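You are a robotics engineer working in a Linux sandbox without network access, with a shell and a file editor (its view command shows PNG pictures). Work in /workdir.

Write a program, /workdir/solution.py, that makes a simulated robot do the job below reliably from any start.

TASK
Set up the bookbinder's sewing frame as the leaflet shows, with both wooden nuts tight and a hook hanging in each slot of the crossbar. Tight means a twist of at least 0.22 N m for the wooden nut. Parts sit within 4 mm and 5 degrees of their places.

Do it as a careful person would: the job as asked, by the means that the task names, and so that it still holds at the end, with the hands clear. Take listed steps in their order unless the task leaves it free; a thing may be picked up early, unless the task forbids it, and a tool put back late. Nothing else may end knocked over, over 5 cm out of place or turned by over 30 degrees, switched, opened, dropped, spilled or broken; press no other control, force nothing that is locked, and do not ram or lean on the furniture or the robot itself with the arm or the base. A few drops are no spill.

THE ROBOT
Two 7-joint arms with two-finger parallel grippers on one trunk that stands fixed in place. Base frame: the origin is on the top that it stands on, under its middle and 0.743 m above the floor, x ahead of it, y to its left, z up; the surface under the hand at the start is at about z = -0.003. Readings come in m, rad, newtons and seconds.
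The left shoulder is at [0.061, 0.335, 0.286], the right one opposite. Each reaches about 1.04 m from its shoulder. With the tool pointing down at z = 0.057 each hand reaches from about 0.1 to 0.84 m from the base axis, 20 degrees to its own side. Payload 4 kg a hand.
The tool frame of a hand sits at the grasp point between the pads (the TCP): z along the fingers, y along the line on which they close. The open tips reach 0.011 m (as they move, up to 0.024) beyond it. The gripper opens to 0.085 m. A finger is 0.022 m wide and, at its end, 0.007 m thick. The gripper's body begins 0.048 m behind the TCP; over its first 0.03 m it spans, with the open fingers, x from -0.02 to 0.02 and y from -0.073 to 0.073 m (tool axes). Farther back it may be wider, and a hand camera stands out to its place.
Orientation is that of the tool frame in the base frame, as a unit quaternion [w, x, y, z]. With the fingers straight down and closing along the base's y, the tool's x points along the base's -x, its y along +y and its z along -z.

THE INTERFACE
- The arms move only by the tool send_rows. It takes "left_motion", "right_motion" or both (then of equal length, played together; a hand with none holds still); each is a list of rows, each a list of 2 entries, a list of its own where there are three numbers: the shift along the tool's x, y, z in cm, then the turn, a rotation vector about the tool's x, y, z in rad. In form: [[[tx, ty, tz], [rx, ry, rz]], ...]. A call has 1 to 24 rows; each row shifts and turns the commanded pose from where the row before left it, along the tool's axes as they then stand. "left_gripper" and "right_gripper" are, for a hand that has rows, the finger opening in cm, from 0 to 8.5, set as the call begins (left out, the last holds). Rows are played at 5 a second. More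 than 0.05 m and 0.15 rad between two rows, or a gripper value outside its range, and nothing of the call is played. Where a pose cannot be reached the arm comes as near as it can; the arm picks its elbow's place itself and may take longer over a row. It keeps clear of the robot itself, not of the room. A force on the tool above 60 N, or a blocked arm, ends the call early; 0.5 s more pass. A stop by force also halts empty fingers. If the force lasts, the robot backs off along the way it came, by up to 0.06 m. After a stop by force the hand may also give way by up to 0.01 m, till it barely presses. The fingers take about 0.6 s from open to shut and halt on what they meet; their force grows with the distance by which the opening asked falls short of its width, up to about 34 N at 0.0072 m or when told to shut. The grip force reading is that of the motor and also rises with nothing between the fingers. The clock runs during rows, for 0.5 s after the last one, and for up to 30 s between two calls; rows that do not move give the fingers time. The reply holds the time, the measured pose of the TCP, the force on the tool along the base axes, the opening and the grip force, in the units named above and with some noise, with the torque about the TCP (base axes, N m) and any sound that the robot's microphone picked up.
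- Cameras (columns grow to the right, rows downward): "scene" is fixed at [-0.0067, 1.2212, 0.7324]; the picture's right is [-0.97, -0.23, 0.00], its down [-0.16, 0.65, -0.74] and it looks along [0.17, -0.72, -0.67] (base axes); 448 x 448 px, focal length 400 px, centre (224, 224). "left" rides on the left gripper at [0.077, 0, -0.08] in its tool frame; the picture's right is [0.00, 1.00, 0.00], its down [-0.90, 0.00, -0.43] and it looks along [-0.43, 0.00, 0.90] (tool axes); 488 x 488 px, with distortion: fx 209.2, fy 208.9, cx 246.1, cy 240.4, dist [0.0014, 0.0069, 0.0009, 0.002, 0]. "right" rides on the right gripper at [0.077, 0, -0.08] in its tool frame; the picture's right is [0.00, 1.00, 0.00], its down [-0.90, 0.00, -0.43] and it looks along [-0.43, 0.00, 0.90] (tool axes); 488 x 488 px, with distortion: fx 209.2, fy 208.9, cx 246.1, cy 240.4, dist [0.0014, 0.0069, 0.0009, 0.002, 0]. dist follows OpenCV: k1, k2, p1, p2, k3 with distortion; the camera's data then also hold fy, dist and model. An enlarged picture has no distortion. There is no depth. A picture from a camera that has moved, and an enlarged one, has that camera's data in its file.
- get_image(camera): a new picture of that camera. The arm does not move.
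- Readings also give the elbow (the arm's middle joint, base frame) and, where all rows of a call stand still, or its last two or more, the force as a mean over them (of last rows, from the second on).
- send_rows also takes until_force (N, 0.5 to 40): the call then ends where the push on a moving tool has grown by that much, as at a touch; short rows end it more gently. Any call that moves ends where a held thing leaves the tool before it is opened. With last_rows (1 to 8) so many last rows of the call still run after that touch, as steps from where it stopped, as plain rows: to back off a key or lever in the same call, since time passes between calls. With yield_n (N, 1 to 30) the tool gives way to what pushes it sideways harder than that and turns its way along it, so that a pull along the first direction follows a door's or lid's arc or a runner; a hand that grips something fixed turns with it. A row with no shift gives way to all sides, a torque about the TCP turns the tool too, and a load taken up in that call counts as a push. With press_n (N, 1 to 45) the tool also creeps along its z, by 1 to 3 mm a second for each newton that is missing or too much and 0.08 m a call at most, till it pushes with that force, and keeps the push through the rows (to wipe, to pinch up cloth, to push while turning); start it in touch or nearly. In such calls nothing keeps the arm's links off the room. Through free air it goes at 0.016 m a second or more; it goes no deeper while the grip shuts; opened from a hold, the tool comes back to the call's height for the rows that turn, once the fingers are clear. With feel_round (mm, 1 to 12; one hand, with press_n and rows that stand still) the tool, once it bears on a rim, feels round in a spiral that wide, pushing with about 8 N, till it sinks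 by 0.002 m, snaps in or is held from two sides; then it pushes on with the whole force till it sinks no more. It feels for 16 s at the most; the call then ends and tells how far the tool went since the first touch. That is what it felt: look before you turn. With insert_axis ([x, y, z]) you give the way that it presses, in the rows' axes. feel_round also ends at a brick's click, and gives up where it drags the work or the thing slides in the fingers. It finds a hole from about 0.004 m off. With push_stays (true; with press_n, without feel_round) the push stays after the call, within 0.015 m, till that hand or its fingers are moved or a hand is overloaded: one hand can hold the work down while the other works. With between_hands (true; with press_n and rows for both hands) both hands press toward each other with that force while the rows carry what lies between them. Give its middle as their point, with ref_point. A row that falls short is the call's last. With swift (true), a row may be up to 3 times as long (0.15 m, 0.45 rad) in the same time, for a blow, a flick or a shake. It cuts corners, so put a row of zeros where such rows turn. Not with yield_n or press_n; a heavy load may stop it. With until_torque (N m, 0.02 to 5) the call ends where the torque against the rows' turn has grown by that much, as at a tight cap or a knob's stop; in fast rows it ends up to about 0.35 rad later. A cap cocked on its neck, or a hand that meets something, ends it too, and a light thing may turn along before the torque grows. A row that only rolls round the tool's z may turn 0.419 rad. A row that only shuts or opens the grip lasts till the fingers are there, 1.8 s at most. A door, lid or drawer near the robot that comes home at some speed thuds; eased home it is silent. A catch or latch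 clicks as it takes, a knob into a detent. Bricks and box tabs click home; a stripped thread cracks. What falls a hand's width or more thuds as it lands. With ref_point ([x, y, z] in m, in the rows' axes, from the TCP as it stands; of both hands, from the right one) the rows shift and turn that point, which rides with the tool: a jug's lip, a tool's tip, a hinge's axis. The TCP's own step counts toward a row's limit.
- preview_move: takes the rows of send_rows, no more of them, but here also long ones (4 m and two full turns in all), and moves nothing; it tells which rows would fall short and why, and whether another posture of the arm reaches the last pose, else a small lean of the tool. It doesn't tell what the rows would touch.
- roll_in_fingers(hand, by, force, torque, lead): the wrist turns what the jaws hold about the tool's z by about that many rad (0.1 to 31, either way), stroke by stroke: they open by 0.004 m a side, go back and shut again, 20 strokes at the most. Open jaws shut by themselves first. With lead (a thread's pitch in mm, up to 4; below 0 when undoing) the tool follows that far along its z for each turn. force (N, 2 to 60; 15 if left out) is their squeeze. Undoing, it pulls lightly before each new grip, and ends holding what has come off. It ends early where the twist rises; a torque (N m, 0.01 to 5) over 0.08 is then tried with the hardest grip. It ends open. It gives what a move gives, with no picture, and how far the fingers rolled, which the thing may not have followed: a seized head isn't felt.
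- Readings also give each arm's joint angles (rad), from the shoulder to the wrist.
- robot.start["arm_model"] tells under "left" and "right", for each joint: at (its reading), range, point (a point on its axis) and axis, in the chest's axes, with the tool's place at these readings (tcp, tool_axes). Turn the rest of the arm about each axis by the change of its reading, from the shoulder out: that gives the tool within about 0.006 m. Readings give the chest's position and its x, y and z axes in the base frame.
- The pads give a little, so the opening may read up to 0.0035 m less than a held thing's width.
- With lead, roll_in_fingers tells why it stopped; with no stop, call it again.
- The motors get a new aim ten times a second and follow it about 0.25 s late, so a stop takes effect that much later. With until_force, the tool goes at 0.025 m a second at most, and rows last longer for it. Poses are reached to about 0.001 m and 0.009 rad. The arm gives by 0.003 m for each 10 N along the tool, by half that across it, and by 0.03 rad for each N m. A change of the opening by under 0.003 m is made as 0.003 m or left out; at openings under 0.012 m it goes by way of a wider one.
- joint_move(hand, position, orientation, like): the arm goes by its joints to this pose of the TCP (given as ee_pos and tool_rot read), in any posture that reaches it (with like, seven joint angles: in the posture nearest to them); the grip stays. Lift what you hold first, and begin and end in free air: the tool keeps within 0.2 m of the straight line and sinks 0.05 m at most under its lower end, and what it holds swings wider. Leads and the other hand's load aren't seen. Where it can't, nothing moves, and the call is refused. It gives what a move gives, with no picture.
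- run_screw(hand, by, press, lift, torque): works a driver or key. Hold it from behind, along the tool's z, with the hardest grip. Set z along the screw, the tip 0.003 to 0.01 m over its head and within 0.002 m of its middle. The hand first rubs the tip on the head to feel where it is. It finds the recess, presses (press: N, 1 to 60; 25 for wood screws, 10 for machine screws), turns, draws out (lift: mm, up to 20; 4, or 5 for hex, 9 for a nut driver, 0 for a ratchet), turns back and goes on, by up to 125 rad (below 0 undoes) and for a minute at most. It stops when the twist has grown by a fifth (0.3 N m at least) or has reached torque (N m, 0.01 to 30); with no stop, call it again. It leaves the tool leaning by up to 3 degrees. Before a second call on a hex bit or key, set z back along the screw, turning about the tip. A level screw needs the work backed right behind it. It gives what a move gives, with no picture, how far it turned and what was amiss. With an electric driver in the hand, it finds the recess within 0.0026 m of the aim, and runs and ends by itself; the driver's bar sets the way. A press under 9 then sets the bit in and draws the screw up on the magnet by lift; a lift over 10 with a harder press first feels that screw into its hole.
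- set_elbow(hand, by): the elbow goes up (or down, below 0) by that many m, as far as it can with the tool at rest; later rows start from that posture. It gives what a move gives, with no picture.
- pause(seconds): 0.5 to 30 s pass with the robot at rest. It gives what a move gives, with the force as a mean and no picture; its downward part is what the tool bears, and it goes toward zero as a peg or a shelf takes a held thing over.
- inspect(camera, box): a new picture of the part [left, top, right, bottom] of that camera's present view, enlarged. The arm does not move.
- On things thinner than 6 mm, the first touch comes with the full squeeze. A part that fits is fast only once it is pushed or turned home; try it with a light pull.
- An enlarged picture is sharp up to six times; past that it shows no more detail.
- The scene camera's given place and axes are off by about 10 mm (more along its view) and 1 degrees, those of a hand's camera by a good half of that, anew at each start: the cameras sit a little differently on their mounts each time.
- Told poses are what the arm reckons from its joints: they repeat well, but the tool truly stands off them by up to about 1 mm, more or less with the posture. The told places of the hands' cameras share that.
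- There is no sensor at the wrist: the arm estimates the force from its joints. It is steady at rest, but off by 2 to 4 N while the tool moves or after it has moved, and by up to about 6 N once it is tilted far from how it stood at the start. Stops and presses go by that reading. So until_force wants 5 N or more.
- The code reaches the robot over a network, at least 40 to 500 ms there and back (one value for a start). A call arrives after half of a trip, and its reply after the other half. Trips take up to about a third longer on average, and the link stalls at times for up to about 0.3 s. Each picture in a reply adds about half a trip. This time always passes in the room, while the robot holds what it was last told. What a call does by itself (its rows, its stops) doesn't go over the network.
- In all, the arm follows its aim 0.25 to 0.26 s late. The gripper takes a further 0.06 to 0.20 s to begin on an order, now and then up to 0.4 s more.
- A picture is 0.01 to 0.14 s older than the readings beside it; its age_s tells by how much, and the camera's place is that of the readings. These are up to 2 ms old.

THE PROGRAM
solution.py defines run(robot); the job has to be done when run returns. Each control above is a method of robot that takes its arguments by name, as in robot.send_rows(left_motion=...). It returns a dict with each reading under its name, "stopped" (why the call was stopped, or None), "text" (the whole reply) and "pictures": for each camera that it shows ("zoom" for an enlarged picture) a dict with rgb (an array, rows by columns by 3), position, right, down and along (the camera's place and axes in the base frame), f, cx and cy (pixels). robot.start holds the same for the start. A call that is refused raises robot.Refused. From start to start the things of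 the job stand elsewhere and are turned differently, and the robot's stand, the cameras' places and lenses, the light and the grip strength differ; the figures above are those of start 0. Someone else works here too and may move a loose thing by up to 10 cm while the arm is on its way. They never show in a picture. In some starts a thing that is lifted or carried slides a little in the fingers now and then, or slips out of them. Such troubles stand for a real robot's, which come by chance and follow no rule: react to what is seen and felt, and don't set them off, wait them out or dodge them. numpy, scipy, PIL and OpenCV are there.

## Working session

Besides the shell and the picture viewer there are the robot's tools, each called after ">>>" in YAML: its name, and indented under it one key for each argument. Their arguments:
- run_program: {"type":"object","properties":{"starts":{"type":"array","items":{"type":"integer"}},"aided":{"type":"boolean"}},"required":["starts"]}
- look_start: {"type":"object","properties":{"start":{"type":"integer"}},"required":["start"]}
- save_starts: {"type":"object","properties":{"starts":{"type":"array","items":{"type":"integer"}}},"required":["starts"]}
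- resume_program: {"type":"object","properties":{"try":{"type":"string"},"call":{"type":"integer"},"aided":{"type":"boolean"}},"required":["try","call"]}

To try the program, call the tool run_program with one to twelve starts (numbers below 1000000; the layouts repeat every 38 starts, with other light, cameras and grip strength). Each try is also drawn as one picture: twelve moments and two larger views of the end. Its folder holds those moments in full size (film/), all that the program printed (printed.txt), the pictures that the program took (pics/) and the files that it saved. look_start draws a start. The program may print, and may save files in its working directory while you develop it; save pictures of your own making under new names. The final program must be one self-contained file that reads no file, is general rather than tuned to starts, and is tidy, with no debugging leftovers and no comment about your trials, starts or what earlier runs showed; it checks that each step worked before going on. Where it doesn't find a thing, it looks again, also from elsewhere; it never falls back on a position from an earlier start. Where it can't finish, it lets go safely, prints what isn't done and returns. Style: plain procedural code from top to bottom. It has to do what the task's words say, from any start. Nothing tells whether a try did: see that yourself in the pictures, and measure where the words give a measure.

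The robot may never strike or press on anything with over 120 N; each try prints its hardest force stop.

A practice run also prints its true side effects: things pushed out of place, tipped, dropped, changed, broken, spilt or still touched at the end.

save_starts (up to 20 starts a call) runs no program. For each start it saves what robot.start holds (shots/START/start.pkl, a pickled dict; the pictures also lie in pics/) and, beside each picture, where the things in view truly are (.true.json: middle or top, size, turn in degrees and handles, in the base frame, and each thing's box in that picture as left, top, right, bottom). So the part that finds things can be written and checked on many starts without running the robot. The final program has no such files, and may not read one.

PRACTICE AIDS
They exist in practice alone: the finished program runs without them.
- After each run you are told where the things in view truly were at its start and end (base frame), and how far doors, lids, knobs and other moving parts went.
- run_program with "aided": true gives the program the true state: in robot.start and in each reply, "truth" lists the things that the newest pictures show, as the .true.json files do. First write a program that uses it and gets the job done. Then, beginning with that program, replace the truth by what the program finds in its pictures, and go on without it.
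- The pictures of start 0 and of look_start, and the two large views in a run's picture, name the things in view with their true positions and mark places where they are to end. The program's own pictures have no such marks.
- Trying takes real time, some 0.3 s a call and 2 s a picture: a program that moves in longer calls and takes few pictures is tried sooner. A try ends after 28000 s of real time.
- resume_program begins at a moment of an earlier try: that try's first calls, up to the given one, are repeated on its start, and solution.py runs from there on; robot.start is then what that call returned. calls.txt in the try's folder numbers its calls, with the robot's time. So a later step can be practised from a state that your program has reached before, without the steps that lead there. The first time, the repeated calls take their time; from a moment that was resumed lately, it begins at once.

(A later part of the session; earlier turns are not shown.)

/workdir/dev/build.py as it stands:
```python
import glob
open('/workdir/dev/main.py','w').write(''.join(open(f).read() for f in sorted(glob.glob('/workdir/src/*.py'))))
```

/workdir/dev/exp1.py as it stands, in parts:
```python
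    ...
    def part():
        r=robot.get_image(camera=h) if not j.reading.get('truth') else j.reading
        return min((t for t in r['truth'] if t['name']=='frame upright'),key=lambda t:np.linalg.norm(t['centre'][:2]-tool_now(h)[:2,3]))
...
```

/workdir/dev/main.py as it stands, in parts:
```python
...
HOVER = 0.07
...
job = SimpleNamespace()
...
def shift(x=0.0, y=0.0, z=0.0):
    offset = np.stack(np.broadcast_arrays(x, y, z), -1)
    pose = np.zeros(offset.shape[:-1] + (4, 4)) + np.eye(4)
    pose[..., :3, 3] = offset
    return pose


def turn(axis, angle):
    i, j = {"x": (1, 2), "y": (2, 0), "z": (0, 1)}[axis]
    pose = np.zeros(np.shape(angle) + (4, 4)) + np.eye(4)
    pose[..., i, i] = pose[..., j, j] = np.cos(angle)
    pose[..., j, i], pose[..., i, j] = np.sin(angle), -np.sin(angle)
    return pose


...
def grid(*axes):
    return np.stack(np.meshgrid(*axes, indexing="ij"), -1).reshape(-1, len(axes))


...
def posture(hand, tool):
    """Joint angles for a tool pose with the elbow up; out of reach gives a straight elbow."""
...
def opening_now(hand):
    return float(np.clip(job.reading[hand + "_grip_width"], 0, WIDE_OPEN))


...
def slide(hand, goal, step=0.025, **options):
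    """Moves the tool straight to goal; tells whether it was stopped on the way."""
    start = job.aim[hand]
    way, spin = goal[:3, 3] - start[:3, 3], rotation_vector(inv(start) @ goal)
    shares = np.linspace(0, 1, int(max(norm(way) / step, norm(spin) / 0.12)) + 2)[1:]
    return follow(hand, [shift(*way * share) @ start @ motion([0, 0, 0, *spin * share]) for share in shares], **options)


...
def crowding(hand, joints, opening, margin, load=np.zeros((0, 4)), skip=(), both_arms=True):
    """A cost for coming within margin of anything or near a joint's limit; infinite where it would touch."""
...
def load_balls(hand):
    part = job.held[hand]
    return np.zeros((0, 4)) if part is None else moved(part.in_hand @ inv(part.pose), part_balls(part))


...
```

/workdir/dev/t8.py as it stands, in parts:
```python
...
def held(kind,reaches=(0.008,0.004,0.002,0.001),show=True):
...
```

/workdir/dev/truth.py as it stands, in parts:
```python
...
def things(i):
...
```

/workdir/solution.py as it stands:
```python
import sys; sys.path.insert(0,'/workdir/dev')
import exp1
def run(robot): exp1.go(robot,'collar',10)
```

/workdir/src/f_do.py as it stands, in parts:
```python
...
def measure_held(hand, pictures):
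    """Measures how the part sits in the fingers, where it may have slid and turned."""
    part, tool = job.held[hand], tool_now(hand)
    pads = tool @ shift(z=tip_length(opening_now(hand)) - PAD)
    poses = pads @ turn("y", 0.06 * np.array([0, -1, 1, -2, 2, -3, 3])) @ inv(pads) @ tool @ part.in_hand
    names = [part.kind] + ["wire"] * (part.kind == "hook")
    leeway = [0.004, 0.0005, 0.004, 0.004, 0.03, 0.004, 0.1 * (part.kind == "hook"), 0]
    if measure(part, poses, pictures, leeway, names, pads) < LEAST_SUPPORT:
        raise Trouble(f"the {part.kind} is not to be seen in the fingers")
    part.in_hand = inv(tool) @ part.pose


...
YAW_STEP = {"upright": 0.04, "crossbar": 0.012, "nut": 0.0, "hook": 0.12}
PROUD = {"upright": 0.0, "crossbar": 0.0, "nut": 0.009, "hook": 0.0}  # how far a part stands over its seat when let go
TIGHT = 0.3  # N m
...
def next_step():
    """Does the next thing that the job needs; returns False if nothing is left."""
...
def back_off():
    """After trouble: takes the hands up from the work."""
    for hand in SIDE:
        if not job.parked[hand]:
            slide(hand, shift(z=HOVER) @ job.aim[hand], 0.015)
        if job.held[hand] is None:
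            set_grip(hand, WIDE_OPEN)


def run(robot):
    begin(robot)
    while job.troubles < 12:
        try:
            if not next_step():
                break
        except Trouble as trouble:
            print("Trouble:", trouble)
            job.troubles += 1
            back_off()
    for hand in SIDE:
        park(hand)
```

```bash
cd /workdir && cat dev/wrap.py dev/wrapper_solution.py dev/lg.sh dev/v.py dev/off.py dev/exp1.py; ls dev runs
```

```text
"""Development wrapper: runs dev/main.py, logs against the truth and saves what the fits saw."""
import sys,pickle,time,traceback,copy,os
import numpy as np
np.set_printoptions(precision=1,suppress=True,linewidth=200,legacy='1.25')
NAME={'bed':'sewing frame bed','upright':'frame upright','crossbar':'crossbar','nut':'wooden nut','hook':'tape hook'}
CENTRE={'bed':(0,-.049,-.017),'upright':(0,0,.1065),'crossbar':(0,0,.01),'nut':(0,0,.0125),'hook':(0,0,-.018)}
def go(robot,M,stop_after=None,max_trouble=99):
    j=M.job; log=open('log.txt','w'); truth={'now':[],'all':[]}; recs=[]; t0=time.time()
    def L(*a): print('%6.1f'%j.reading.get('time',0),*a,file=log,flush=True)
    class Spy:
        start=robot.start; Refused=robot.Refused
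        def __getattr__(s,name):
            f=getattr(robot,name)
            def g(**kw):
                try: r=f(**kw)
                except robot.Refused as e:
                    h=kw.get('hand'); L('REFUSED',name,e,h and j.reading[h+'_joint angles'],np.round(kw.get('like',0),2).tolist()); raise
                if r.get('truth') and r.get('pictures'):
                    if name!='inspect': truth['now']=list(r['truth'])
                    for t in r['truth']:
                        if not any(t['name']==u['name'] and np.allclose(t['centre'],u['centre'],atol=.003) for u in truth['all']): truth['all'].append(t)
                if name in('send_rows','joint_move','roll_in_fingers'):
                    h=kw.get('hand') or ('left' if 'left_motion' in kw else 'right')
                    extra=[l[:170] for l in r['text'].split('\n') if l and not l.startswith(('left_','right_','chest','time','left joints','right joints','stopped'))]
                    opts={k:v for k,v in kw.items() if k not in(h+'_motion','hand','position','orientation','like')}
                    if r['stopped'] or extra or opts: print('%6.1f'%r['time'],'  ',name[:5],h[0],opts,'p',r[h+'_ee_pos'],'F',r[h+'_force'],'M',r[h+'_moment'],'w',r[h+'_grip_width'],(r['stopped'] or '').replace('the force on the tool changed by as much as was asked','force')[:200],extra or '',file=log,flush=True)
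                return r
            return g
    np_=M.new_picture
    def new_picture(hand,data):
        p=np_(hand,data); p.data=dict(data,rgb=np.asarray(data['rgb'],np.uint8)); p.reading={k:v for k,v in j.reading.items() if k not in('pictures','text','truth')}; return p
    M.new_picture=new_picture
    def err(part):
        c=M.apply(part.pose,np.array([CENTRE[part.kind]])*j.scale)[0]; ts=[t for t in truth['now'] if t['name']==NAME[part.kind]] or [t for t in truth['all'] if t['name']==NAME[part.kind]]
        if not ts: return 'at %s'%(c*1000)
        t=min(ts,key=lambda t:np.linalg.norm(c-t['centre'])); sym={'upright':90,'nut':1}.get(part.kind,180); yaw=np.degrees(np.arctan2(part.pose[1,0],part.pose[0,0]))
        return 'at %s err %s yaw %.1f tilt %.1f/%s'%((c*1000).round(),(c-t['centre'])*1000,(yaw-t['yaw']+sym/2)%sym-sym/2,np.degrees(np.arccos(min(1,part.pose[2,2]))),t['tilt'])
    def record(tag,part,before,pictures,support):
        L(tag,part.kind,'sup %.2f'%support,'moved',(part.pose-before)[:3,3]*1000,err(part))
        recs.append(dict(tag=tag,kind=part.kind,before=before,after=part.pose,support=support,pictures=[(p.hand,p.data,p.reading) for p in pictures],truth=truth['now'],scale=j.scale,table=j.table,mount=dict(j.mount),others=[(q.kind,q.pose) for q in j.parts if q is not part]))
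    me=M.measure
    def measure(part,poses,pictures,*a,**k):
        b=poses[0]; s=me(part,poses,pictures,*a,**k); record('held' if any(part is q for q in j.held.values()) else 'rest',part,b,pictures,s); return s
    M.measure=measure
    mb=M.measure_base
    def measure_base(base,pictures,*a):
        b=base.pose; f=M.fit; got=[]
        M.fit=lambda *a:(got.append(f(*a)),got[-1])[1]
        try: return mb(base,pictures,*a)
        finally: M.fit=f; record('base',base,b,pictures,max(got,default=0))
    M.measure_base=measure_base
    ts=M.take_stock; surveys=[]
    def take_stock():
        known=list(j.parts); snap=dict(raw=[(p.hand,p.data,p.reading) for p in j.pictures],depths=[p.depth for p in j.pictures],votes=list(j.votes),cloud=j.cloud,mount=dict(j.mount),known_free=j.known_free,reading=j.pictures[-1].reading if j.pictures else None,truth=list(truth['all']),scale=j.scale,table=j.table,parts=[(q.kind,q.pose) for q in j.parts])
        pickle.dump(snap,open('survey%s.pkl'%(len(surveys) or ''),'wb')); surveys.append(1); ts(); truth['now']=[]
        L('stock scale %.4f table %.1f'%(j.scale,j.table*1000),'bed',err(j.bed))
        for p in j.parts:
            if not any(p is q for q in known): L('  found',p.kind,err(p))
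    M.take_stock=take_stock
    def traced(name,show=lambda r:''):
        f=getattr(M,name)
        def g(*a,**k):
            name in('lower','twist_at','plan_turning') or L('>',name,*[x if isinstance(x,str) else getattr(x,'kind','') for x in a])
            try: r=f(*a,**k)
            except M.Trouble as e: L('!!',name,e); raise
            if show(r): L('<',name,show(r))
            return r
        setattr(M,name,g)
    for n in('survey','put_down','tighten'): traced(n)
    traced('pick_up',lambda h:'%s tilt %.0f'%(h,np.degrees(M.tilt_of(j.aim[h])))); traced('lower',lambda r:'short %.1f'%(r*1000))
    traced('plan_turning',lambda r:'%s tilt %.0f n %d'%(r[0],np.degrees(M.tilt_of(r[1][0])),len(r[1])))
    traced('twist_at',lambda r:'%.2f'%r)
    bo=M.back_off; count=[]
    def back_off(*a):
        count.append(1)
        if len(count)>max_trouble: raise KeyboardInterrupt
        return bo(*a)
    M.back_off=back_off
    try: M.run(Spy())
    except KeyboardInterrupt: print('stopped by the wrapper')
    except Exception: traceback.print_exc(file=log); print(traceback.format_exc()[-400:])
    [pickle.dump(recs[k:k+12],open('fits%02d.pkl'%(k//12),'wb')) for k in range(0,len(recs),12)]; L('end; real %.0f s, cpu %.0f s'%(time.time()-t0,time.process_time()))
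import sys; sys.path.insert(0,'/workdir/dev')
import main as M, wrap
def run(robot): wrap.go(robot,M,max_trouble=3)
#!/bin/bash
# lg.sh run from to [all]
awk -v a=$2 -v b=$3 '$1>=a && $1<=b' /workdir/runs/$1/log.txt | { [ -n "$4" ] && cat || grep -v "send_"; } | sed -E "s/ moved \[[^]]*\]//; s/stopped in row ([0-9]+) \([a-z ]*\)/stop \1/; s/; the commanded pose.*//; s/([0-9]\.[0-9]{4})[0-9]+/\1/g; s/  +/ /g" | cut -c1-170
"""v.py run tag:kind:index[:pic,pic] ... : overlays of recorded fits"""
from off import *
R=recs(sys.argv[1]); ims=[]
for a in sys.argv[2:]:
    a=a.split(':'); r=[r for r in R if r['tag']==a[0] and r['kind']==a[1]][int(a[2])]; part,pics=setup(r); part.pose=r['after']
    names=[part.kind]+{'upright':['tenon'],'hook':['wire']}.get(part.kind,[])
    ims+=[draw(pics[int(k)],part,names,1) for k in (a[3].split(',') if len(a)>3 else range(len(pics)))]
mont(ims,'/tmp/a.png',min(4,len(ims)))
import sys,os; sys.path.insert(0,'/workdir/dev'); os.system('python /workdir/dev/build.py')
import main as M, pickle, numpy as np, time, cv2, glob
from mont import mont
from truth import things
np.set_printoptions(precision=4,suppress=True,linewidth=200,legacy='1.25')
j=M.job
def load(run,n=''):
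    d=pickle.load(open(f'/workdir/runs/{run}/survey{n}.pkl','rb')); j.snapshot=d
    class R: start=d['reading']
    M.begin(R); j.mount=d['mount']; j.votes=d['votes'] if 'depths' in d else []; j.cloud=d['cloud']; j.known_free=d['known_free']
    for hand,data,reading in d['raw']:
        j.reading=reading; p=M.new_picture(hand,data); p.rgb=data['rgb']
        if 'depths' in d: p.depth=d['depths'][len(j.pictures)]; j.pictures.append(p)
        else: M.add_to_map(p)
    if 'depths' not in d:
        d['depths']=[p.depth for p in j.pictures]; d['votes']=j.votes; pickle.dump(d,open(f'/workdir/runs/{run}/survey.pkl','wb'))
    j.reading=d['reading']; M.rebuild_map()
    T=list(d['truth']); i=int(run.split('start')[1])%38
    for t in things(i if i!=9 else 47):
        if not any(t['name']==u['name'] and np.allclose(t['centre'][:2],u['centre'][:2],atol=.004) for u in T): T.append(t)
    return T
def topview(T=(),k=2):
    X=j.cloud; H=np.full((220,140),-1.,np.float32); i=np.round((X[:,1]+1)/.01).astype(int); c=np.round((X[:,0]+.3)/.01).astype(int); ok=(i>=0)&(c>=0)&(i<220)&(c<140)
    np.maximum.at(H,(i[ok],c[ok]),X[ok,2]); v=cv2.applyColorMap(np.clip((H+.05)*255/.35,0,255).astype(np.uint8),cv2.COLORMAP_TURBO)[...,::-1]*(H>-.5)[...,None]
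    G=M.grid(np.arange(220)*.01-1,np.arange(140)*.01-.3)[:,::-1]; out=((G@j.room[:,:2].T+j.room[:,2]).max(1)>0).reshape(220,140); v[out&(H<-.5)]=70
    v=cv2.resize(v.astype(np.uint8),None,fx=k,fy=k,interpolation=0); px=lambda p:(int((p[0]+.305)*100*k),int((p[1]+1.005)*100*k))
    for t in T:
        if t['name'] in('wooden nut','frame upright','crossbar','tape hook'): cv2.circle(v,px(t['centre']),4,(255,255,255))
    for p in j.pictures: cv2.circle(v,px(p.pose[:3,3]),1,(255,0,255),-1)
    return np.ascontiguousarray(v[::-1])
RUNS=sorted([f.split('/')[3] for f in glob.glob('/workdir/runs/014_*/survey.pkl')],key=lambda r:int(r.split('start')[1]))

NAME={'bed':'sewing frame bed','upright':'frame upright','crossbar':'crossbar','nut':'wooden nut','hook':'tape hook'}
def truepose(kind,t,s):
    c=np.array(t['centre']); T=M.shift(*c)@M.turn('z',np.radians(t['yaw']))
    if kind=='upright' and t['tilt']>45: T=T@M.turn('x',-np.pi/2)
    return T@M.shift(*(np.array({'bed':(0,.049,.017),'upright':(0,0,-.1065),'crossbar':(0,0,-.01),'nut':(0,0,-.0125),'hook':(0,0,.018)}[kind])*s))
def tscale(T): b=[t for t in T if t['name']=='sewing frame bed'][0]; return b['size'][0]/.34,b['foot_top_z'][0]

def recs(run): return [r for f in sorted(glob.glob(f'/workdir/runs/{run}/fits*.pkl')) for r in pickle.load(open(f,'rb'))]
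def setup(r):
    class R: start=r['pictures'][0][2]
    M.begin(R); j.mount=r['mount']; j.scale=r['scale']; j.table=r['table']; j.parts=[M.new_part(k,p) for k,p in r['others']]; pics=[]
    for h,d,rd in r['pictures']:
        j.reading=rd; p=M.new_picture(h,d); p.rgb=d['rgb']; pics.append(p)
    return M.new_part(r['kind'],r['before']),pics
def true_of(r):
    ts=[t for t in r['truth'] if t['name']==NAME[r['kind']]]
    return min((truepose(r['kind'],t,r['scale']) for t in ts),key=lambda P:np.linalg.norm(P[:3,3]-r['after'][:3,3])) if ts else None
def draw(p,part,names,k=1.5,crop=None):
    im=cv2.resize(p.rgb,None,fx=k,fy=k,interpolation=cv2.INTER_CUBIC); E=np.vstack([M.EDGES[n] for n in names]); X=M.outline(p,part.pose,E)[0]; seen=M.in_sight(p,part,X)
    for u,s in zip((M.project(p,X)+.5)*k-.5,seen):
        if s: cv2.circle(im,(int(u[0]*16),int(u[1]*16)),18,(0,255,255),-1,cv2.LINE_AA,4)
    return im
import sys; sys.path.insert(0,'/workdir/dev')
import main as M, numpy as np
from main import shift,turn,slide,set_grip,tool_now,downward
np.set_printoptions(precision=0,suppress=True,linewidth=200,legacy='1.25')
def go(robot,mode,n=8):
    M.begin(robot); j=M.job; h='left'
    def part():
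        r=robot.get_image(camera=h) if not j.reading.get('truth') else j.reading
        return min((t for t in r['truth'] if t['name']=='frame upright'),key=lambda t:np.linalg.norm(t['centre'][:2]-tool_now(h)[:2,3]))
    j.reading=dict(j.reading,truth=robot.get_image(camera=h)['truth'])
    T0=tool_now(h); t=part(); s=(t['foot_top_z'][1]-t['foot_top_z'][0])/.213; z0=t['foot_top_z'][0]; yaw=np.arctan2(-T0[1,0],-T0[0,0])
    slide(h,shift(z=.07)@T0,left_gripper=5.5)
    for k in range(n):
        t=part()
        if t['tilt']>5: print('fell',t); break
        G=shift(*t['centre'][:2],z0+(.195 if mode=='pin' else .148)*s)@downward(yaw,-.45 if mode=='pin' else -.8)@shift(z=-.0135)
        slide(h,shift(z=.03)@G); slide(h,G,.01); set_grip(h,0); c0=np.linalg.inv(tool_now(h))@np.r_[part()['centre'],1]; out=[]; t0=j.reading['time']; last=np.zeros(3)
        for d in [(0,0,.03),(0,0,.06),(0,0,.09),(0,-.05,.09),(0,-.1,.09),(0,-.15,.09),(0,-.05,.12),(0,0,.09),(0,0,.045)]:
            slide(h,shift(*d)@G,.03); t=part(); e=(t['centre']-(tool_now(h)@c0)[:3])*1000
            if np.linalg.norm(e-last)>2.5: out.append('%.1fs at %s: %s tilt %d w %.1f'%(j.reading['time']-t0,d,e,t['tilt'],M.opening_now(h)*1000)); last=e
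            if M.opening_now(h)<.004: print(mode,k,out,'dropped'); return
        print(mode,k,out)
        slide(h,shift(z=-.002)@G,.005,until_force=6); set_grip(h,.055); slide(h,shift(z=.03)@j.aim[h])
dev:
__pycache__
build.py
cal.py
exp1.py
kin.py
lg.sh
main.py
mont.py
off.py
plib.py
scan.py
stereo.py
t1.py
t10.py
t2.py
t3.py
t4.py
t5.py
t6.py
t7.py
t8.py
t9.py
truth.py
v.py
vis0.py
vis1.py
wrap.py
wrapper_solution.py

runs:
004_start4
005_start4
006_start4
007_start4
009_start8
010_start4
011_start23
012_start23
013_start0
013_start13
013_start2
013_start7
014_start13
014_start14
014_start17
014_start2
014_start24
014_start26
014_start3
014_start36
014_start4
014_start5
014_start7
014_start8
015_start0
015_start23
015_start4
016_start0
016_start23
016_start4
017_start0
017_start23
017_start4
018_start0
018_start10
018_start4
018_start6
019_start10
```

View /workdir/start0/pics/000_scene.png

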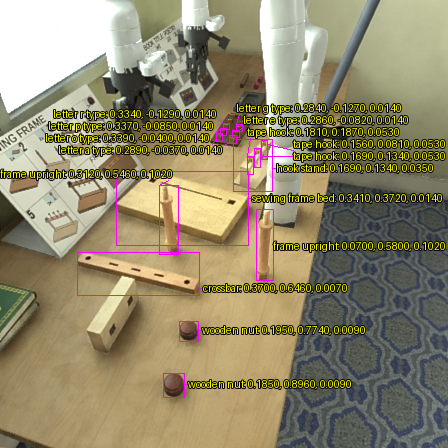

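```bash
cd /workdir && df -h . | tail -1; du -sh runs; dev/lg.sh 018_start0 0 9999 | head -80; cat runs/019_start10/printed.txt; ls runs/019_start10 runs/019_start10/pics | head -40
```

```text
/dev/vda        252G  2.9G   79G   4% /
1.4G	runs
 0.0 > survey
 115.2 stock scale 0.9892 table -2.4 bed at [342. 372. 14.] err [0.6 0.2 0.4] yaw 0.0 tilt 0.0/0
 115.2 found crossbar at [371. 647. 8.] err [0.9 1. 0.8] yaw 0.5 tilt 0.0/0
 115.2 found upright at [313. 547. 102.] err [0.6 0.8 0.1] yaw 37.0 tilt 0.0/0
 115.2 found upright at [ 70. 581. 102.] err [-0. 0.8 0.1] yaw -24.0 tilt 0.0/0
 115.2 found nut at [186. 898. 10.] err [0.5 1.9 0.8] yaw 0.0 tilt 0.0/0
 115.2 found nut at [195. 775. 10.] err [0.3 1.1 0.9] yaw -0.0 tilt 0.0/0
 115.2 found hook at [180. 188. 57.] err [-0.7 1. 3.7] yaw -9.0 tilt 0.0/0
 115.2 found hook at [168. 135. 56.] err [-1.1 1.1 3.2] yaw -7.7 tilt 0.0/0
 115.2 found hook at [160. 78. 55.] err [ 4.2 -2.9 2.1] yaw 8.2 tilt 0.0/0
 115.2 > pick_up upright upright
 152.6 rest upright sup 0.89 at [ 70. 581. 101.] err [-0.1 0.6 -0.6] yaw -0.0 tilt 0.0/0
 159.1 rest upright sup 0.93 at [ 70. 580. 101.] err [-0.4 0.4 -1.1] yaw -0.3 tilt 0.0/0
 163.4 < pick_up left tilt -26
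 163.4 > put_down left upright
 172.0 held upright sup 0.76 at [463. 300. 187.] err [-0. 0.6 -0.4] yaw -0.5 tilt 0.3/0
 172.0 base bed sup 0.92 at [342. 372. 14.] err [0.8 0. 0.4] yaw 0.0 tilt 0.0/0
 180.4 < lower short -1.6
 185.2 rest upright sup 0.77 at [463. 298. 109.] err [-0.5 0.2 -1. ] yaw 0.0 tilt 0.0/0
 185.2 > pick_up upright upright
 190.2 rest upright sup 0.92 at [313. 546. 101.] err [ 0.6 0.5 -0.6] yaw 0.1 tilt 0.0/0
 197.3 rest upright sup 0.92 at [312. 546. 101.] err [ 0.2 0.2 -0.9] yaw -0.4 tilt 0.0/0
 201.4 < pick_up left tilt -26
 201.4 > put_down left upright
 206.1 held upright sup 0.87 at [201. 350. 186.] err [ 0.5 -0.3 -1.2] yaw 0.2 tilt 0.1/0
 206.1 base bed sup 0.91 at [342. 371. 14.] err [ 0.6 -1.1 0.4] yaw -0.1 tilt 0.0/0
 214.6 < lower short -1.6
 219.6 rest upright sup 0.88 at [201. 349. 109.] err [-0.1 0.8 -1.3] yaw -0.1 tilt 0.0/0
 219.6 > pick_up crossbar crossbar
 225.9 rest crossbar sup 0.71 at [371. 647. 7.] err [0.6 0.6 0.3] yaw 0.4 tilt 0.0/0
 232.2 rest crossbar sup 0.66 at [371. 646. 7.] err [0.6 0.4 0.1] yaw 0.4 tilt 0.0/0
 236.0 < pick_up left tilt -0
 236.0 > put_down left crossbar
 241.3 held crossbar sup 0.58 at [347. 402. 276.] err [-0.1 0.2 -0.8] yaw 0.2 tilt 0.2/0
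 241.3 base bed sup 0.85 at [341. 371. 14.] err [ 0. -0.6 0.4] yaw -0.0 tilt 0.0/0
 251.5 < lower short -2.1
 256.4 rest crossbar sup 0.64 at [332. 324. 189.] err [ 0.3 -0.1 -0. ] yaw 0.2 tilt 0.0/0
 256.4 > pick_up nut nut
 266.1 rest nut sup 0.66 at [195. 775. 9.] err [0.2 0.5 0.5] yaw -0.0 tilt 0.0/0
 272.9 rest nut sup 0.73 at [195. 774. 9.] err [0.2 0.4 0.4] yaw -0.0 tilt 0.0/0
 277.6 < pick_up left tilt -0
 277.6 > put_down left nut
 284.7 held nut sup 0.73 at [464. 299. 277.] err [0.7 0.4 0.2] yaw 0.4 tilt 1.1/0
 284.7 base crossbar sup 0.82 at [332. 324. 189.] err [ 0.2 0.1 -0. ] yaw 0.1 tilt 0.0/0
 305.7 < lower short 12.7
 310.0 held nut sup 0.72 at [463. 299. 277.] err [ 0.2 -0.1 -0.2] yaw -0.1 tilt 0.6/2
 310.0 base crossbar sup 0.82 at [332. 324. 189.] err [ 0.2 0.8 -0. ] yaw 0.0 tilt 0.0/0
 331.2 < lower short 12.5
 335.6 held nut sup 0.72 at [463. 299. 277.] err [ 0.2 0.6 -0. ] yaw -0.1 tilt 0.7/1
 335.6 base crossbar sup 0.82 at [332. 324. 189.] err [ 0.3 0.8 -0. ] yaw 0.1 tilt 0.0/0
 356.5 < lower short 12.6
 360.9 held nut sup 0.72 at [463. 298. 277.] err [-0.1 0.5 -0.2] yaw -0.1 tilt 0.2/1
 360.9 base crossbar sup 0.80 at [332. 324. 189.] err [-0.1 0.9 -0. ] yaw -0.0 tilt 0.0/0
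 381.6 < lower short 12.5
 386.1 held nut sup 0.71 at [463. 298. 277.] err [ 0. 0.8 -0. ] yaw -0.0 tilt 0.1/1
 386.1 base crossbar sup 0.83 at [333. 323. 189.] err [ 0.7 1.1 -0. ] yaw 0.1 tilt 0.0/0
 406.6 < lower short 12.8
 407.8 !! put_down the nut does not go in
 410.2 > put_down left nut
 413.5 held nut sup 0.70 at [464. 298. 276.] err [0.8 0.5 0.3] yaw -0.0 tilt 0.2/1
 413.5 base crossbar sup 0.76 at [333. 324. 189.] err [ 0.7 0.7 -0. ] yaw 0.2 tilt 0.0/0
 434.2 < lower short 12.5
 438.6 held nut sup 0.71 at [463. 299. 277.] err [ 0. -0.1 0.2] yaw 0.4 tilt 0.5/1
 438.6 base crossbar sup 0.30 at [333. 324. 189.] err [ 5.7 0.7 -14. ] yaw 0.2 tilt 0.0/5
 438.6 !! put_down the crossbar is not where it was
 441.8 > put_down left nut
 445.3 held nut sup 0.71 at [464. 299. 276.] err [ 0.1 -0.1 -0.7] yaw 0.4 tilt 0.7/2
 445.3 base crossbar sup 0.32 at [333. 324. 189.] err [ 5.7 0.7 -14. ] yaw 0.2 tilt 0.0/5
 445.3 !! put_down the crossbar is not where it was
 448.5 > put_down left nut
 452.1 held nut sup 0.70 at [464. 299. 277.] err [-0.2 0.7 -0.5] yaw 0.3 tilt 0.4/1
 452.1 base crossbar sup 0.29 at [333. 324. 189.] err [ 5.7 0.7 -14. ] yaw 0.2 tilt 0.0/5
 452.1 !! put_down the crossbar is not where it was
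 452.1 end; real 509 s, cpu 113 s
collar 0 ['1.2s at (0, 0, 0.03): [ -68.   78. -119.] tilt 88 w 0.0'] dropped
runs/019_start10:
calls.txt
film
film.png
pics
printed.txt
solution.py

runs/019_start10/pics:
094_zoom.json
094_zoom.png
095_left.json
095_left.png
```

```bash
cd /workdir && tail -25 runs/019_start10/calls.txt | cut -c1-220; dev/lg.sh 018_start10 0 9999 a | cut -c1-200 | tail -32; dev/lg.sh 018_start6 100 9999 a | cut -c1-200 | tail -42
```

```text
58 123.9 s get_image
59 128.0 s joint_move
60 128.1 s get_image
61 132.6 s joint_move
62 132.7 s get_image
63 137.3 s joint_move
64 137.5 s get_image
65 169.5 s joint_move
66 173.5 s joint_move
67 174.6 s pause
68 174.7 s get_image
69 174.8 s inspect
70 174.9 s inspect
71 176.6 s send_rows
72 180.2 s send_rows
73 181.2 s pause
74 181.3 s get_image
75 181.5 s inspect
76 181.6 s inspect
77 181.7 s get_image
78 182.9 s send_rows
79 184.3 s send_rows
80 185.7 s send_rows
81 187.4 s send_rows
82 188.6 s send_rows
 0.0 > survey
 137.3 stock scale 1.0259 table -1.6 bed at [305. 407. 16.] err [-0.3 0.5 -1.2] yaw -0.3 tilt 0.0/0
 137.3 found crossbar at [ 73. 638. 9.] err [ 0.1 -0.2 -0.9] yaw -0.1 tilt 0.0/0
 137.3 found upright at [402. 794. 107.] err [-0.2 1.1 -1.1] yaw -36.0 tilt 0.0/0
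 137.3 found upright at [268. 563. 107.] err [-0.3 0.2 -1.2] yaw 44.0 tilt 0.0/0
 137.3 found nut at [149. 740. 12.] err [ 0.2 1.1 -0.8] yaw 0.0 tilt 0.0/0
 137.3 found nut at [145. 552. 12.] err [-0.6 0. -0.6] yaw 0.0 tilt 0.0/0
 137.3 found hook at [241. 156. 56.] err [ 0.1 -0.8 -2.1] yaw 1.6 tilt 0.0/0
 137.3 found hook at [266. 207. 57.] err [ 0.5 -1.3 -1.2] yaw 0.8 tilt 0.0/0
 137.3 found hook at [217. 105. 57.] err [-0. -1.1 -1.3] yaw -0.6 tilt 0.0/0
 137.3 > pick_up upright upright
 174.6 rest upright sup 0.90 at [401. 795. 106.] err [-0.7 1.8 -1.8] yaw 0.0 tilt 0.0/0
 176.6 send_ l {'left_gripper': 3.0363} p [0.4058, 0.7904, 0.2772] F [0.9, -0.5, -1.4] M [0.1, 0.33, -0.07] w 0.0308 
 180.2 send_ l {'until_force': 7} p [0.4055, 0.7912, 0.207] F [-0.2, -1.0, 0.2] M [0.01, 0.05, 0.08] w 0.0308 
 181.2 rest upright sup 0.85 at [401. 795. 106.] err [-0.7 1.9 -1.7] yaw 0.6 tilt 0.0/0
 182.9 send_ l {'left_gripper': 0} p [0.4057, 0.7914, 0.2075] F [0.0, -1.1, 0.1] M [0.03, 0.08, 0.07] w 0.0136 
 185.4 < pick_up left tilt -26
 185.4 > put_down left upright
 190.7 held upright sup 0.35 at [442. 461. 200.] err [ 0.8 -0.1 31.9] yaw -0.7 tilt 5.2/0
 190.7 !! put_down the upright is not to be seen in the fingers
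 194.3 send_ r {'right_gripper': 8.5} p [0.3568, -0.3752, 0.4199] F [1.2, 1.2, -0.8] M [0.17, 0.24, 0.02] w 0.0851 
 194.3 > put_down left upright
 201.6 held upright sup 0.46 at [169. 452. 201.] err [ 2.9 1.1 33.5] yaw -2.7 tilt 8.6/0
 201.6 !! put_down the upright is not to be seen in the fingers
 204.6 send_ l {} p [0.1695, 0.4519, 0.3649] F [0.6, -1.1, -1.9] M [0.25, 0.07, -0.18] w 0.0 stop 5: the held thing left the tool
 204.6 end; real 267 s, cpu 107 s
 143.6 found hook at [233. 33. 56.] err [-2.5 1.3 2.5] yaw -5.9 tilt 0.0/0
 143.6 found hook at [228. 90. 57.] err [-1.7 0.8 3.4] yaw -7.3 tilt 0.0/0
 143.6 > pick_up upright upright
 181.4 rest upright sup 0.89 at [144. 656. 104.] err [-0.3 0.4 -0.8] yaw -0.9 tilt 0.0/0
 184.3 send_ l {'left_gripper': 3.0512} p [0.1495, 0.6577, 0.2762] F [4.1, 0.2, 2.4] M [0.09, 0.35, 0.08] w 0.0303 
 187.9 send_ l {'until_force': 7} p [0.1497, 0.6581, 0.2058] F [4.6, -2.7, 3.2] M [0.37, 0.36, -0.06] w 0.0303 
 189.1 rest upright sup 0.87 at [143. 656. 104.] err [-0.8 0.3 -1.1] yaw -0.1 tilt 0.0/0
 191.6 send_ l {'left_gripper': 0} p [0.1497, 0.6582, 0.206] F [4.6, -2.7, 3.3] M [0.34, 0.35, -0.05] w 0.0136 
 194.3 < pick_up left tilt -26
 194.3 > put_down left upright
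 199.2 held upright sup 0.83 at [219. 413. 191.] err [-0.6 0.3 -1.5] yaw 0.0 tilt 0.3/0
 199.2 base bed sup 0.76 at [330. 312. 13.] err [-0.3 0.7 0. ] yaw -0.0 tilt 0.0/0
 209.4 send_ l {'until_force': 6.5} p [0.227, 0.4165, 0.2142] F [4.0, -0.7, 2.6] M [0.13, 0.33, 0.14] w 0.0136 
 209.4 < lower short -1.9
 210.5 send_ l {'left_gripper': 3.0512} p [0.227, 0.4165, 0.2142] F [4.1, -0.7, 3.0] M [0.14, 0.32, 0.14] w 0.0309 
 213.8 send_ l {'left_gripper': 8.5} p [0.2271, 0.4165, 0.2841] F [4.4, -3.1, -0.5] M [0.35, 0.49, -0.06] w 0.0847 
 215.0 rest upright sup 0.86 at [221. 414. 112.] err [-0.3 0.9 -1.2] yaw -0.0 tilt 0.0/0
 215.0 > pick_up upright upright
 221.4 rest upright sup 0.75 at [397. 657. 105.] err [ 0. 0.4 -0.3] yaw 1.3 tilt 0.0/0
 224.5 send_ l {'left_gripper': 3.0512} p [0.4025, 0.655, 0.2769] F [2.3, -0.7, 1.7] M [0.07, 0.1, 0.31] w 0.0303 
 228.2 send_ l {'until_force': 7} p [0.4021, 0.6551, 0.2064] F [2.2, -2.6, 3.5] M [0.19, 0.15, 0.16] w 0.0299 
 229.4 rest upright sup 0.89 at [397. 658. 104.] err [-0.4 0.5 -1. ] yaw 0.4 tilt 0.0/0
 231.8 send_ l {'left_gripper': 0} p [0.4021, 0.6551, 0.2065] F [2.2, -2.6, 3.5] M [0.2, 0.14, 0.16] w 0.0139 
 234.6 < pick_up left tilt -26
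 234.6 > put_down left upright
 239.6 held upright sup 0.54 at [484. 301. 188.] err [ 5.7 -0.8 20.2] yaw -3.7 tilt 1.6/1
 239.6 base bed sup 0.91 at [330. 312. 13.] err [0. 1.4 0. ] yaw 0.1 tilt 0.0/0
 245.4 held upright sup 0.47 at [478. 305. 190.] err [ 6. -0.6 19.5] yaw -14.2 tilt 0.3/2
 245.4 !! put_down the upright is not to be seen in the fingers
 249.6 send_ l {} p [0.4812, 0.3037, 0.3566] F [3.1, -1.1, 0.7] M [0.14, 0.21, 0.15] w 0.0139 ['left hand out of reach, approached as far as the arm can: row 5 (row 5: jo
 250.6 send_ r {'right_gripper': 8.5} p [0.3075, -0.4997, 0.4202] F [-0.6, 1.6, -1.4] M [-0.1, -0.08, -0.02] w 0.0853 
 250.6 > put_down left upright
 250.6 !! put_down the left arm finds no free way
 252.1 send_ l {} p [0.481, 0.3041, 0.3594] F [2.3, -2.3, 0.7] M [0.28, 0.11, 0.01] w 0.0139 ['left hand out of reach, approached as far as the arm can: row 1 (row 1: joi
 253.0 send_ r {'right_gripper': 8.5} p [0.3075, -0.4998, 0.4202] F [-0.7, 1.1, -1.3] M [-0.03, -0.09, 0.0] w 0.0853 
 253.0 > put_down left upright
 253.0 !! put_down the left arm finds no free way
 254.5 send_ l {} p [0.481, 0.304, 0.3627] F [2.7, -2.5, -0.3] M [0.36, 0.26, 0.13] w 0.0139 ['left hand out of reach, approached as far as the arm can: row 1 (row 1: joi
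 255.4 send_ r {'right_gripper': 8.5} p [0.3075, -0.4998, 0.4202] F [-0.7, 1.3, -1.3] M [-0.05, -0.09, -0.02] w 0.0853 
 255.4 > put_down left upright
 255.4 !! put_down the left arm finds no free way
 255.4 end; real 293 s, cpu 105 s
```

```bash
cd /workdir && dev/lg.sh 018_start0 284 335 a | cut -c1-150; echo; grep -n "nut" runs/017_start23/log.txt | cut -c1-150 | head -30
```

```text
 284.7 held nut sup 0.73 at [464. 299. 277.] err [0.7 0.4 0.2] yaw 0.4 tilt 1.1/0
 284.7 base crossbar sup 0.82 at [332. 324. 189.] err [ 0.2 0.1 -0. ] yaw 0.1 tilt 0.0/0
 291.3 send_ l {'until_force': 6.5} p [0.4632, 0.2976, 0.2361] F [-2.3, 1.0, 0.5] M [-0.03, -0.39, 0.0] w 0.0396 stop 5: force
 293.5 send_ l {'until_force': 6.5} p [0.4627, 0.2983, 0.2362] F [-2.4, 1.1, 0.7] M [-0.05, -0.38, -0.04] w 0.0396 stop 3: force
 296.0 send_ l {'until_force': 6.5} p [0.4628, 0.298, 0.2361] F [-2.6, 0.1, -1.7] M [0.04, -0.42, 0.01] w 0.0396 stop 4: force
 298.4 send_ l {'until_force': 6.5} p [0.464, 0.2986, 0.2361] F [-2.0, 0.7, -1.5] M [-0.13, -0.3, 0.02] w 0.0396 stop 4: force
 300.8 send_ l {'until_force': 6.5} p [0.462, 0.2975, 0.236] F [-0.4, 0.6, -0.8] M [-0.02, -0.07, 0.02] w 0.0396 stop 4: force
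 303.2 send_ l {'until_force': 6.5} p [0.4635, 0.2978, 0.2361] F [-0.6, 2.2, -0.7] M [-0.08, -0.05, 0.05] w 0.0396 stop 4: force
 305.7 send_ l {'until_force': 6.5} p [0.4625, 0.2983, 0.2362] F [0.2, 1.1, -1.0] M [-0.11, -0.06, 0.12] w 0.0396 stop 5: force
 305.7 < lower short 12.7
 310.0 held nut sup 0.72 at [463. 299. 277.] err [ 0.2 -0.1 -0.2] yaw -0.1 tilt 0.6/2
 310.0 base crossbar sup 0.82 at [332. 324. 189.] err [ 0.2 0.8 -0. ] yaw 0.0 tilt 0.0/0
 316.5 send_ l {'until_force': 6.5} p [0.4631, 0.2979, 0.2362] F [-2.8, 0.1, 0.2] M [0.06, -0.43, 0.06] w 0.0396 stop 5: force
 319.0 send_ l {'until_force': 6.5} p [0.4639, 0.2982, 0.2361] F [-2.3, 0.4, -0.5] M [-0.06, -0.31, 0.06] w 0.0396 stop 4: force
 321.4 send_ l {'until_force': 6.5} p [0.4631, 0.2984, 0.2361] F [-0.8, 0.4, 0.0] M [-0.06, -0.11, 0.08] w 0.0396 stop 4: force
 323.8 send_ l {'until_force': 6.5} p [0.4654, 0.2983, 0.2362] F [-1.2, -0.2, -0.3] M [0.03, -0.14, 0.06] w 0.0396 stop 4: force
 326.4 send_ l {'until_force': 6.5} p [0.4621, 0.2976, 0.2361] F [-1.0, 1.2, -0.6] M [-0.21, -0.31, 0.09] w 0.0396 stop 4: force
 328.8 send_ l {'until_force': 6.5} p [0.4632, 0.2975, 0.2361] F [-2.7, 2.5, -1.7] M [-0.15, -0.51, 0.12] w 0.0396 stop 4: force
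 331.2 send_ l {'until_force': 6.5} p [0.4633, 0.2991, 0.236] F [-2.8, 1.0, -0.2] M [-0.16, -0.46, 0.11] w 0.0396 stop 4: force
 331.2 < lower short 12.5

6: 111.2   found nut at [726. 392.   4.] err [-1.1 -0.2 -2.3] yaw 0.0 tilt 0.0/0
7: 111.2   found nut at [620. 619.   5.] err [-0.6 -0.7 -1. ] yaw -0.0 tilt 0.0/0
94: 343.9 > pick_up nut nut
95: 350.9 rest nut sup 0.55 moved [ 1.6 -0.1  0. ] at [622. 619.   5.] err [ 1.  -0.8 -1. ] yaw -0.0 tilt 0.0/0
100: 361.0 > put_down left nut
107: 398.7   found nut at [430. 523.   8.] err [ 0.2 -0.5  2.1] yaw 0.0 tilt 0.0/180
108: 398.7 > pick_up nut nut
109: 409.4 rest nut sup 0.57 moved [1.3 0.2 0. ] at [727. 392.   4.] err [ 0.2 -0.1 -2.2] yaw 0.0 tilt 0.0/0
114: 419.0 > put_down left nut
115: 430.1 held nut sup 0.71 moved [ 1.2 -3.  -3.2] at [439. 446. 260.] err [ 1.3 -3.8 -6. ] yaw -0.2 tilt 4.5/0
122: 441.9 rest nut sup 0.66 moved [-0.7  0.3 -1.9] at [439. 446. 204.] err [ 0.5 -2.6 -6.4] yaw -0.2 tilt 0.0/0
123: 441.9 > tighten nut
124: 441.9 > plan_turning nut
126: 447.8 rest nut sup 0.65 moved [1.1 2.1 0.4] at [440. 448. 204.] err [ 1.7 -0.5 -6. ] yaw -0.2 tilt 0.0/0
205: 719.5 rest nut sup 0.68 moved [-2.3  0.6 -6.2] at [437. 449. 198.] err [-0.7  0.1 -3.2] yaw -0.2 tilt 0.0/0
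206: 719.5 > pick_up nut nut
207: 728.7 rest nut sup 0.61 moved [ 1.  -2.4 -0.1] at [431. 521.   8.] err [ 1.3 -2.9  2. ] yaw -0.0 tilt 0.0/180
212: 738.7 > put_down left nut
213: 751.5 held nut sup 0.53 moved [-0.6  1.3  1.7] at [539. 210. 264.] err [-2.2  3.9  3.3] yaw -0.1 tilt 0.1/180
218: 760.7 held nut sup 0.62 moved [-0.4  1.3 -3.9] at [536. 217. 259.] err [-2.1  6.8 -1. ] yaw 0.0 tilt 4.5/179
223: 770.1 held nut sup 0.60 moved [-0.2  0.7 -0.2] at [538. 213. 263.] err [-3.1  7.3 -0.8] yaw -0.2 tilt 0.4/175
228: 779.5 held nut sup 0.60 moved [ 0.1 -0.8  3.2] at [538. 212. 266.] err [-2.3  4.8  2.1] yaw 0.2 tilt 8.0/175
233: 787.8 !! put_down the nut does not go in
```

```bash
cd /workdir && python - <<'E'
import re
p='src/f_do.py'; s=open(p).read()
s=s.replace('''    poses = pads @ turn("y", 0.06 * np.array([0, -1, 1, -2, 2, -3, 3])) @ inv(pads) @ tool @ part.in_hand
''','''    drops, tilts = grid(np.arange(0, 0.04 if part.kind == "upright" else 0.016, 0.008), [0, -0.08, 0.08, -0.16, 0.16]).T
    poses = shift(z=-drops) @ pads @ turn("y", tilts) @ inv(pads) @ tool @ part.in_hand
''')
s=s.replace('"nut": 0.009, "hook": 0.0}','"nut": 0.0115, "hook": 0.0}')
s=s.replace('''    while job.troubles < 12:
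        try:
            if not next_step():
                break
        except Trouble as trouble:
            print("Trouble:", trouble)
            job.troubles += 1
            back_off()
''','''    while job.troubles < 12:
        try:
            if job.troubles:
                back_off()
            while next_step():
                pass
            break
        except Trouble as trouble:
            print("Trouble:", trouble)
            job.troubles += 1
''')
s=s.replace('''        if not job.parked[hand]:
            slide(hand, shift(z=HOVER) @ job.aim[hand], 0.015)
''','''        poses = shift(z=np.linspace(0, HOVER, 8)) @ job.aim[hand]
        cost = crowding(hand, posture(hand, poses), opening_now(hand), 0.04, load_balls(hand), [job.held[hand]])
        slide(hand, poses[cost.argmin() if np.isfinite(cost.min()) else -1], 0.015)
''')
open(p,'w').write(s)
E
python dev/build.py; cp dev/wrapper_solution.py solution.py; cat dev/truth.py; python - <<'E'
import sys; sys.path.insert(0,'/workdir/dev')
from truth import things
import glob
for d in sorted(glob.glob('/workdir/shots/*'),key=lambda d:int(d.split('/')[-1])):
    i=int(d.split('/')[-1])
    for t in things(i):
        if t['name'] in('wooden nut','frame upright','crossbar','tape hook') and t['tilt']>3: print(i,t['name'],t['centre'],t['tilt'])
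E
```

```text
import json,os,glob,pickle
import numpy as np
def things(i):
    out=[]
    for c in ('scene','left','right'):
        f=f'/workdir/shots/{i}/pics/000_{c}.true.json'
        if not os.path.exists(f): continue
        for t in json.load(open(f))['things']:
            if not any(t['name']==u['name'] and t['centre']==u['centre'] for u in out): out.append(t)
    return out
13 frame upright [0.086, 0.213, 0.011] 90
51 frame upright [0.086, 0.213, 0.011] 90
89 frame upright [0.086, 0.213, 0.011] 90
127 frame upright [0.086, 0.213, 0.011] 90
```

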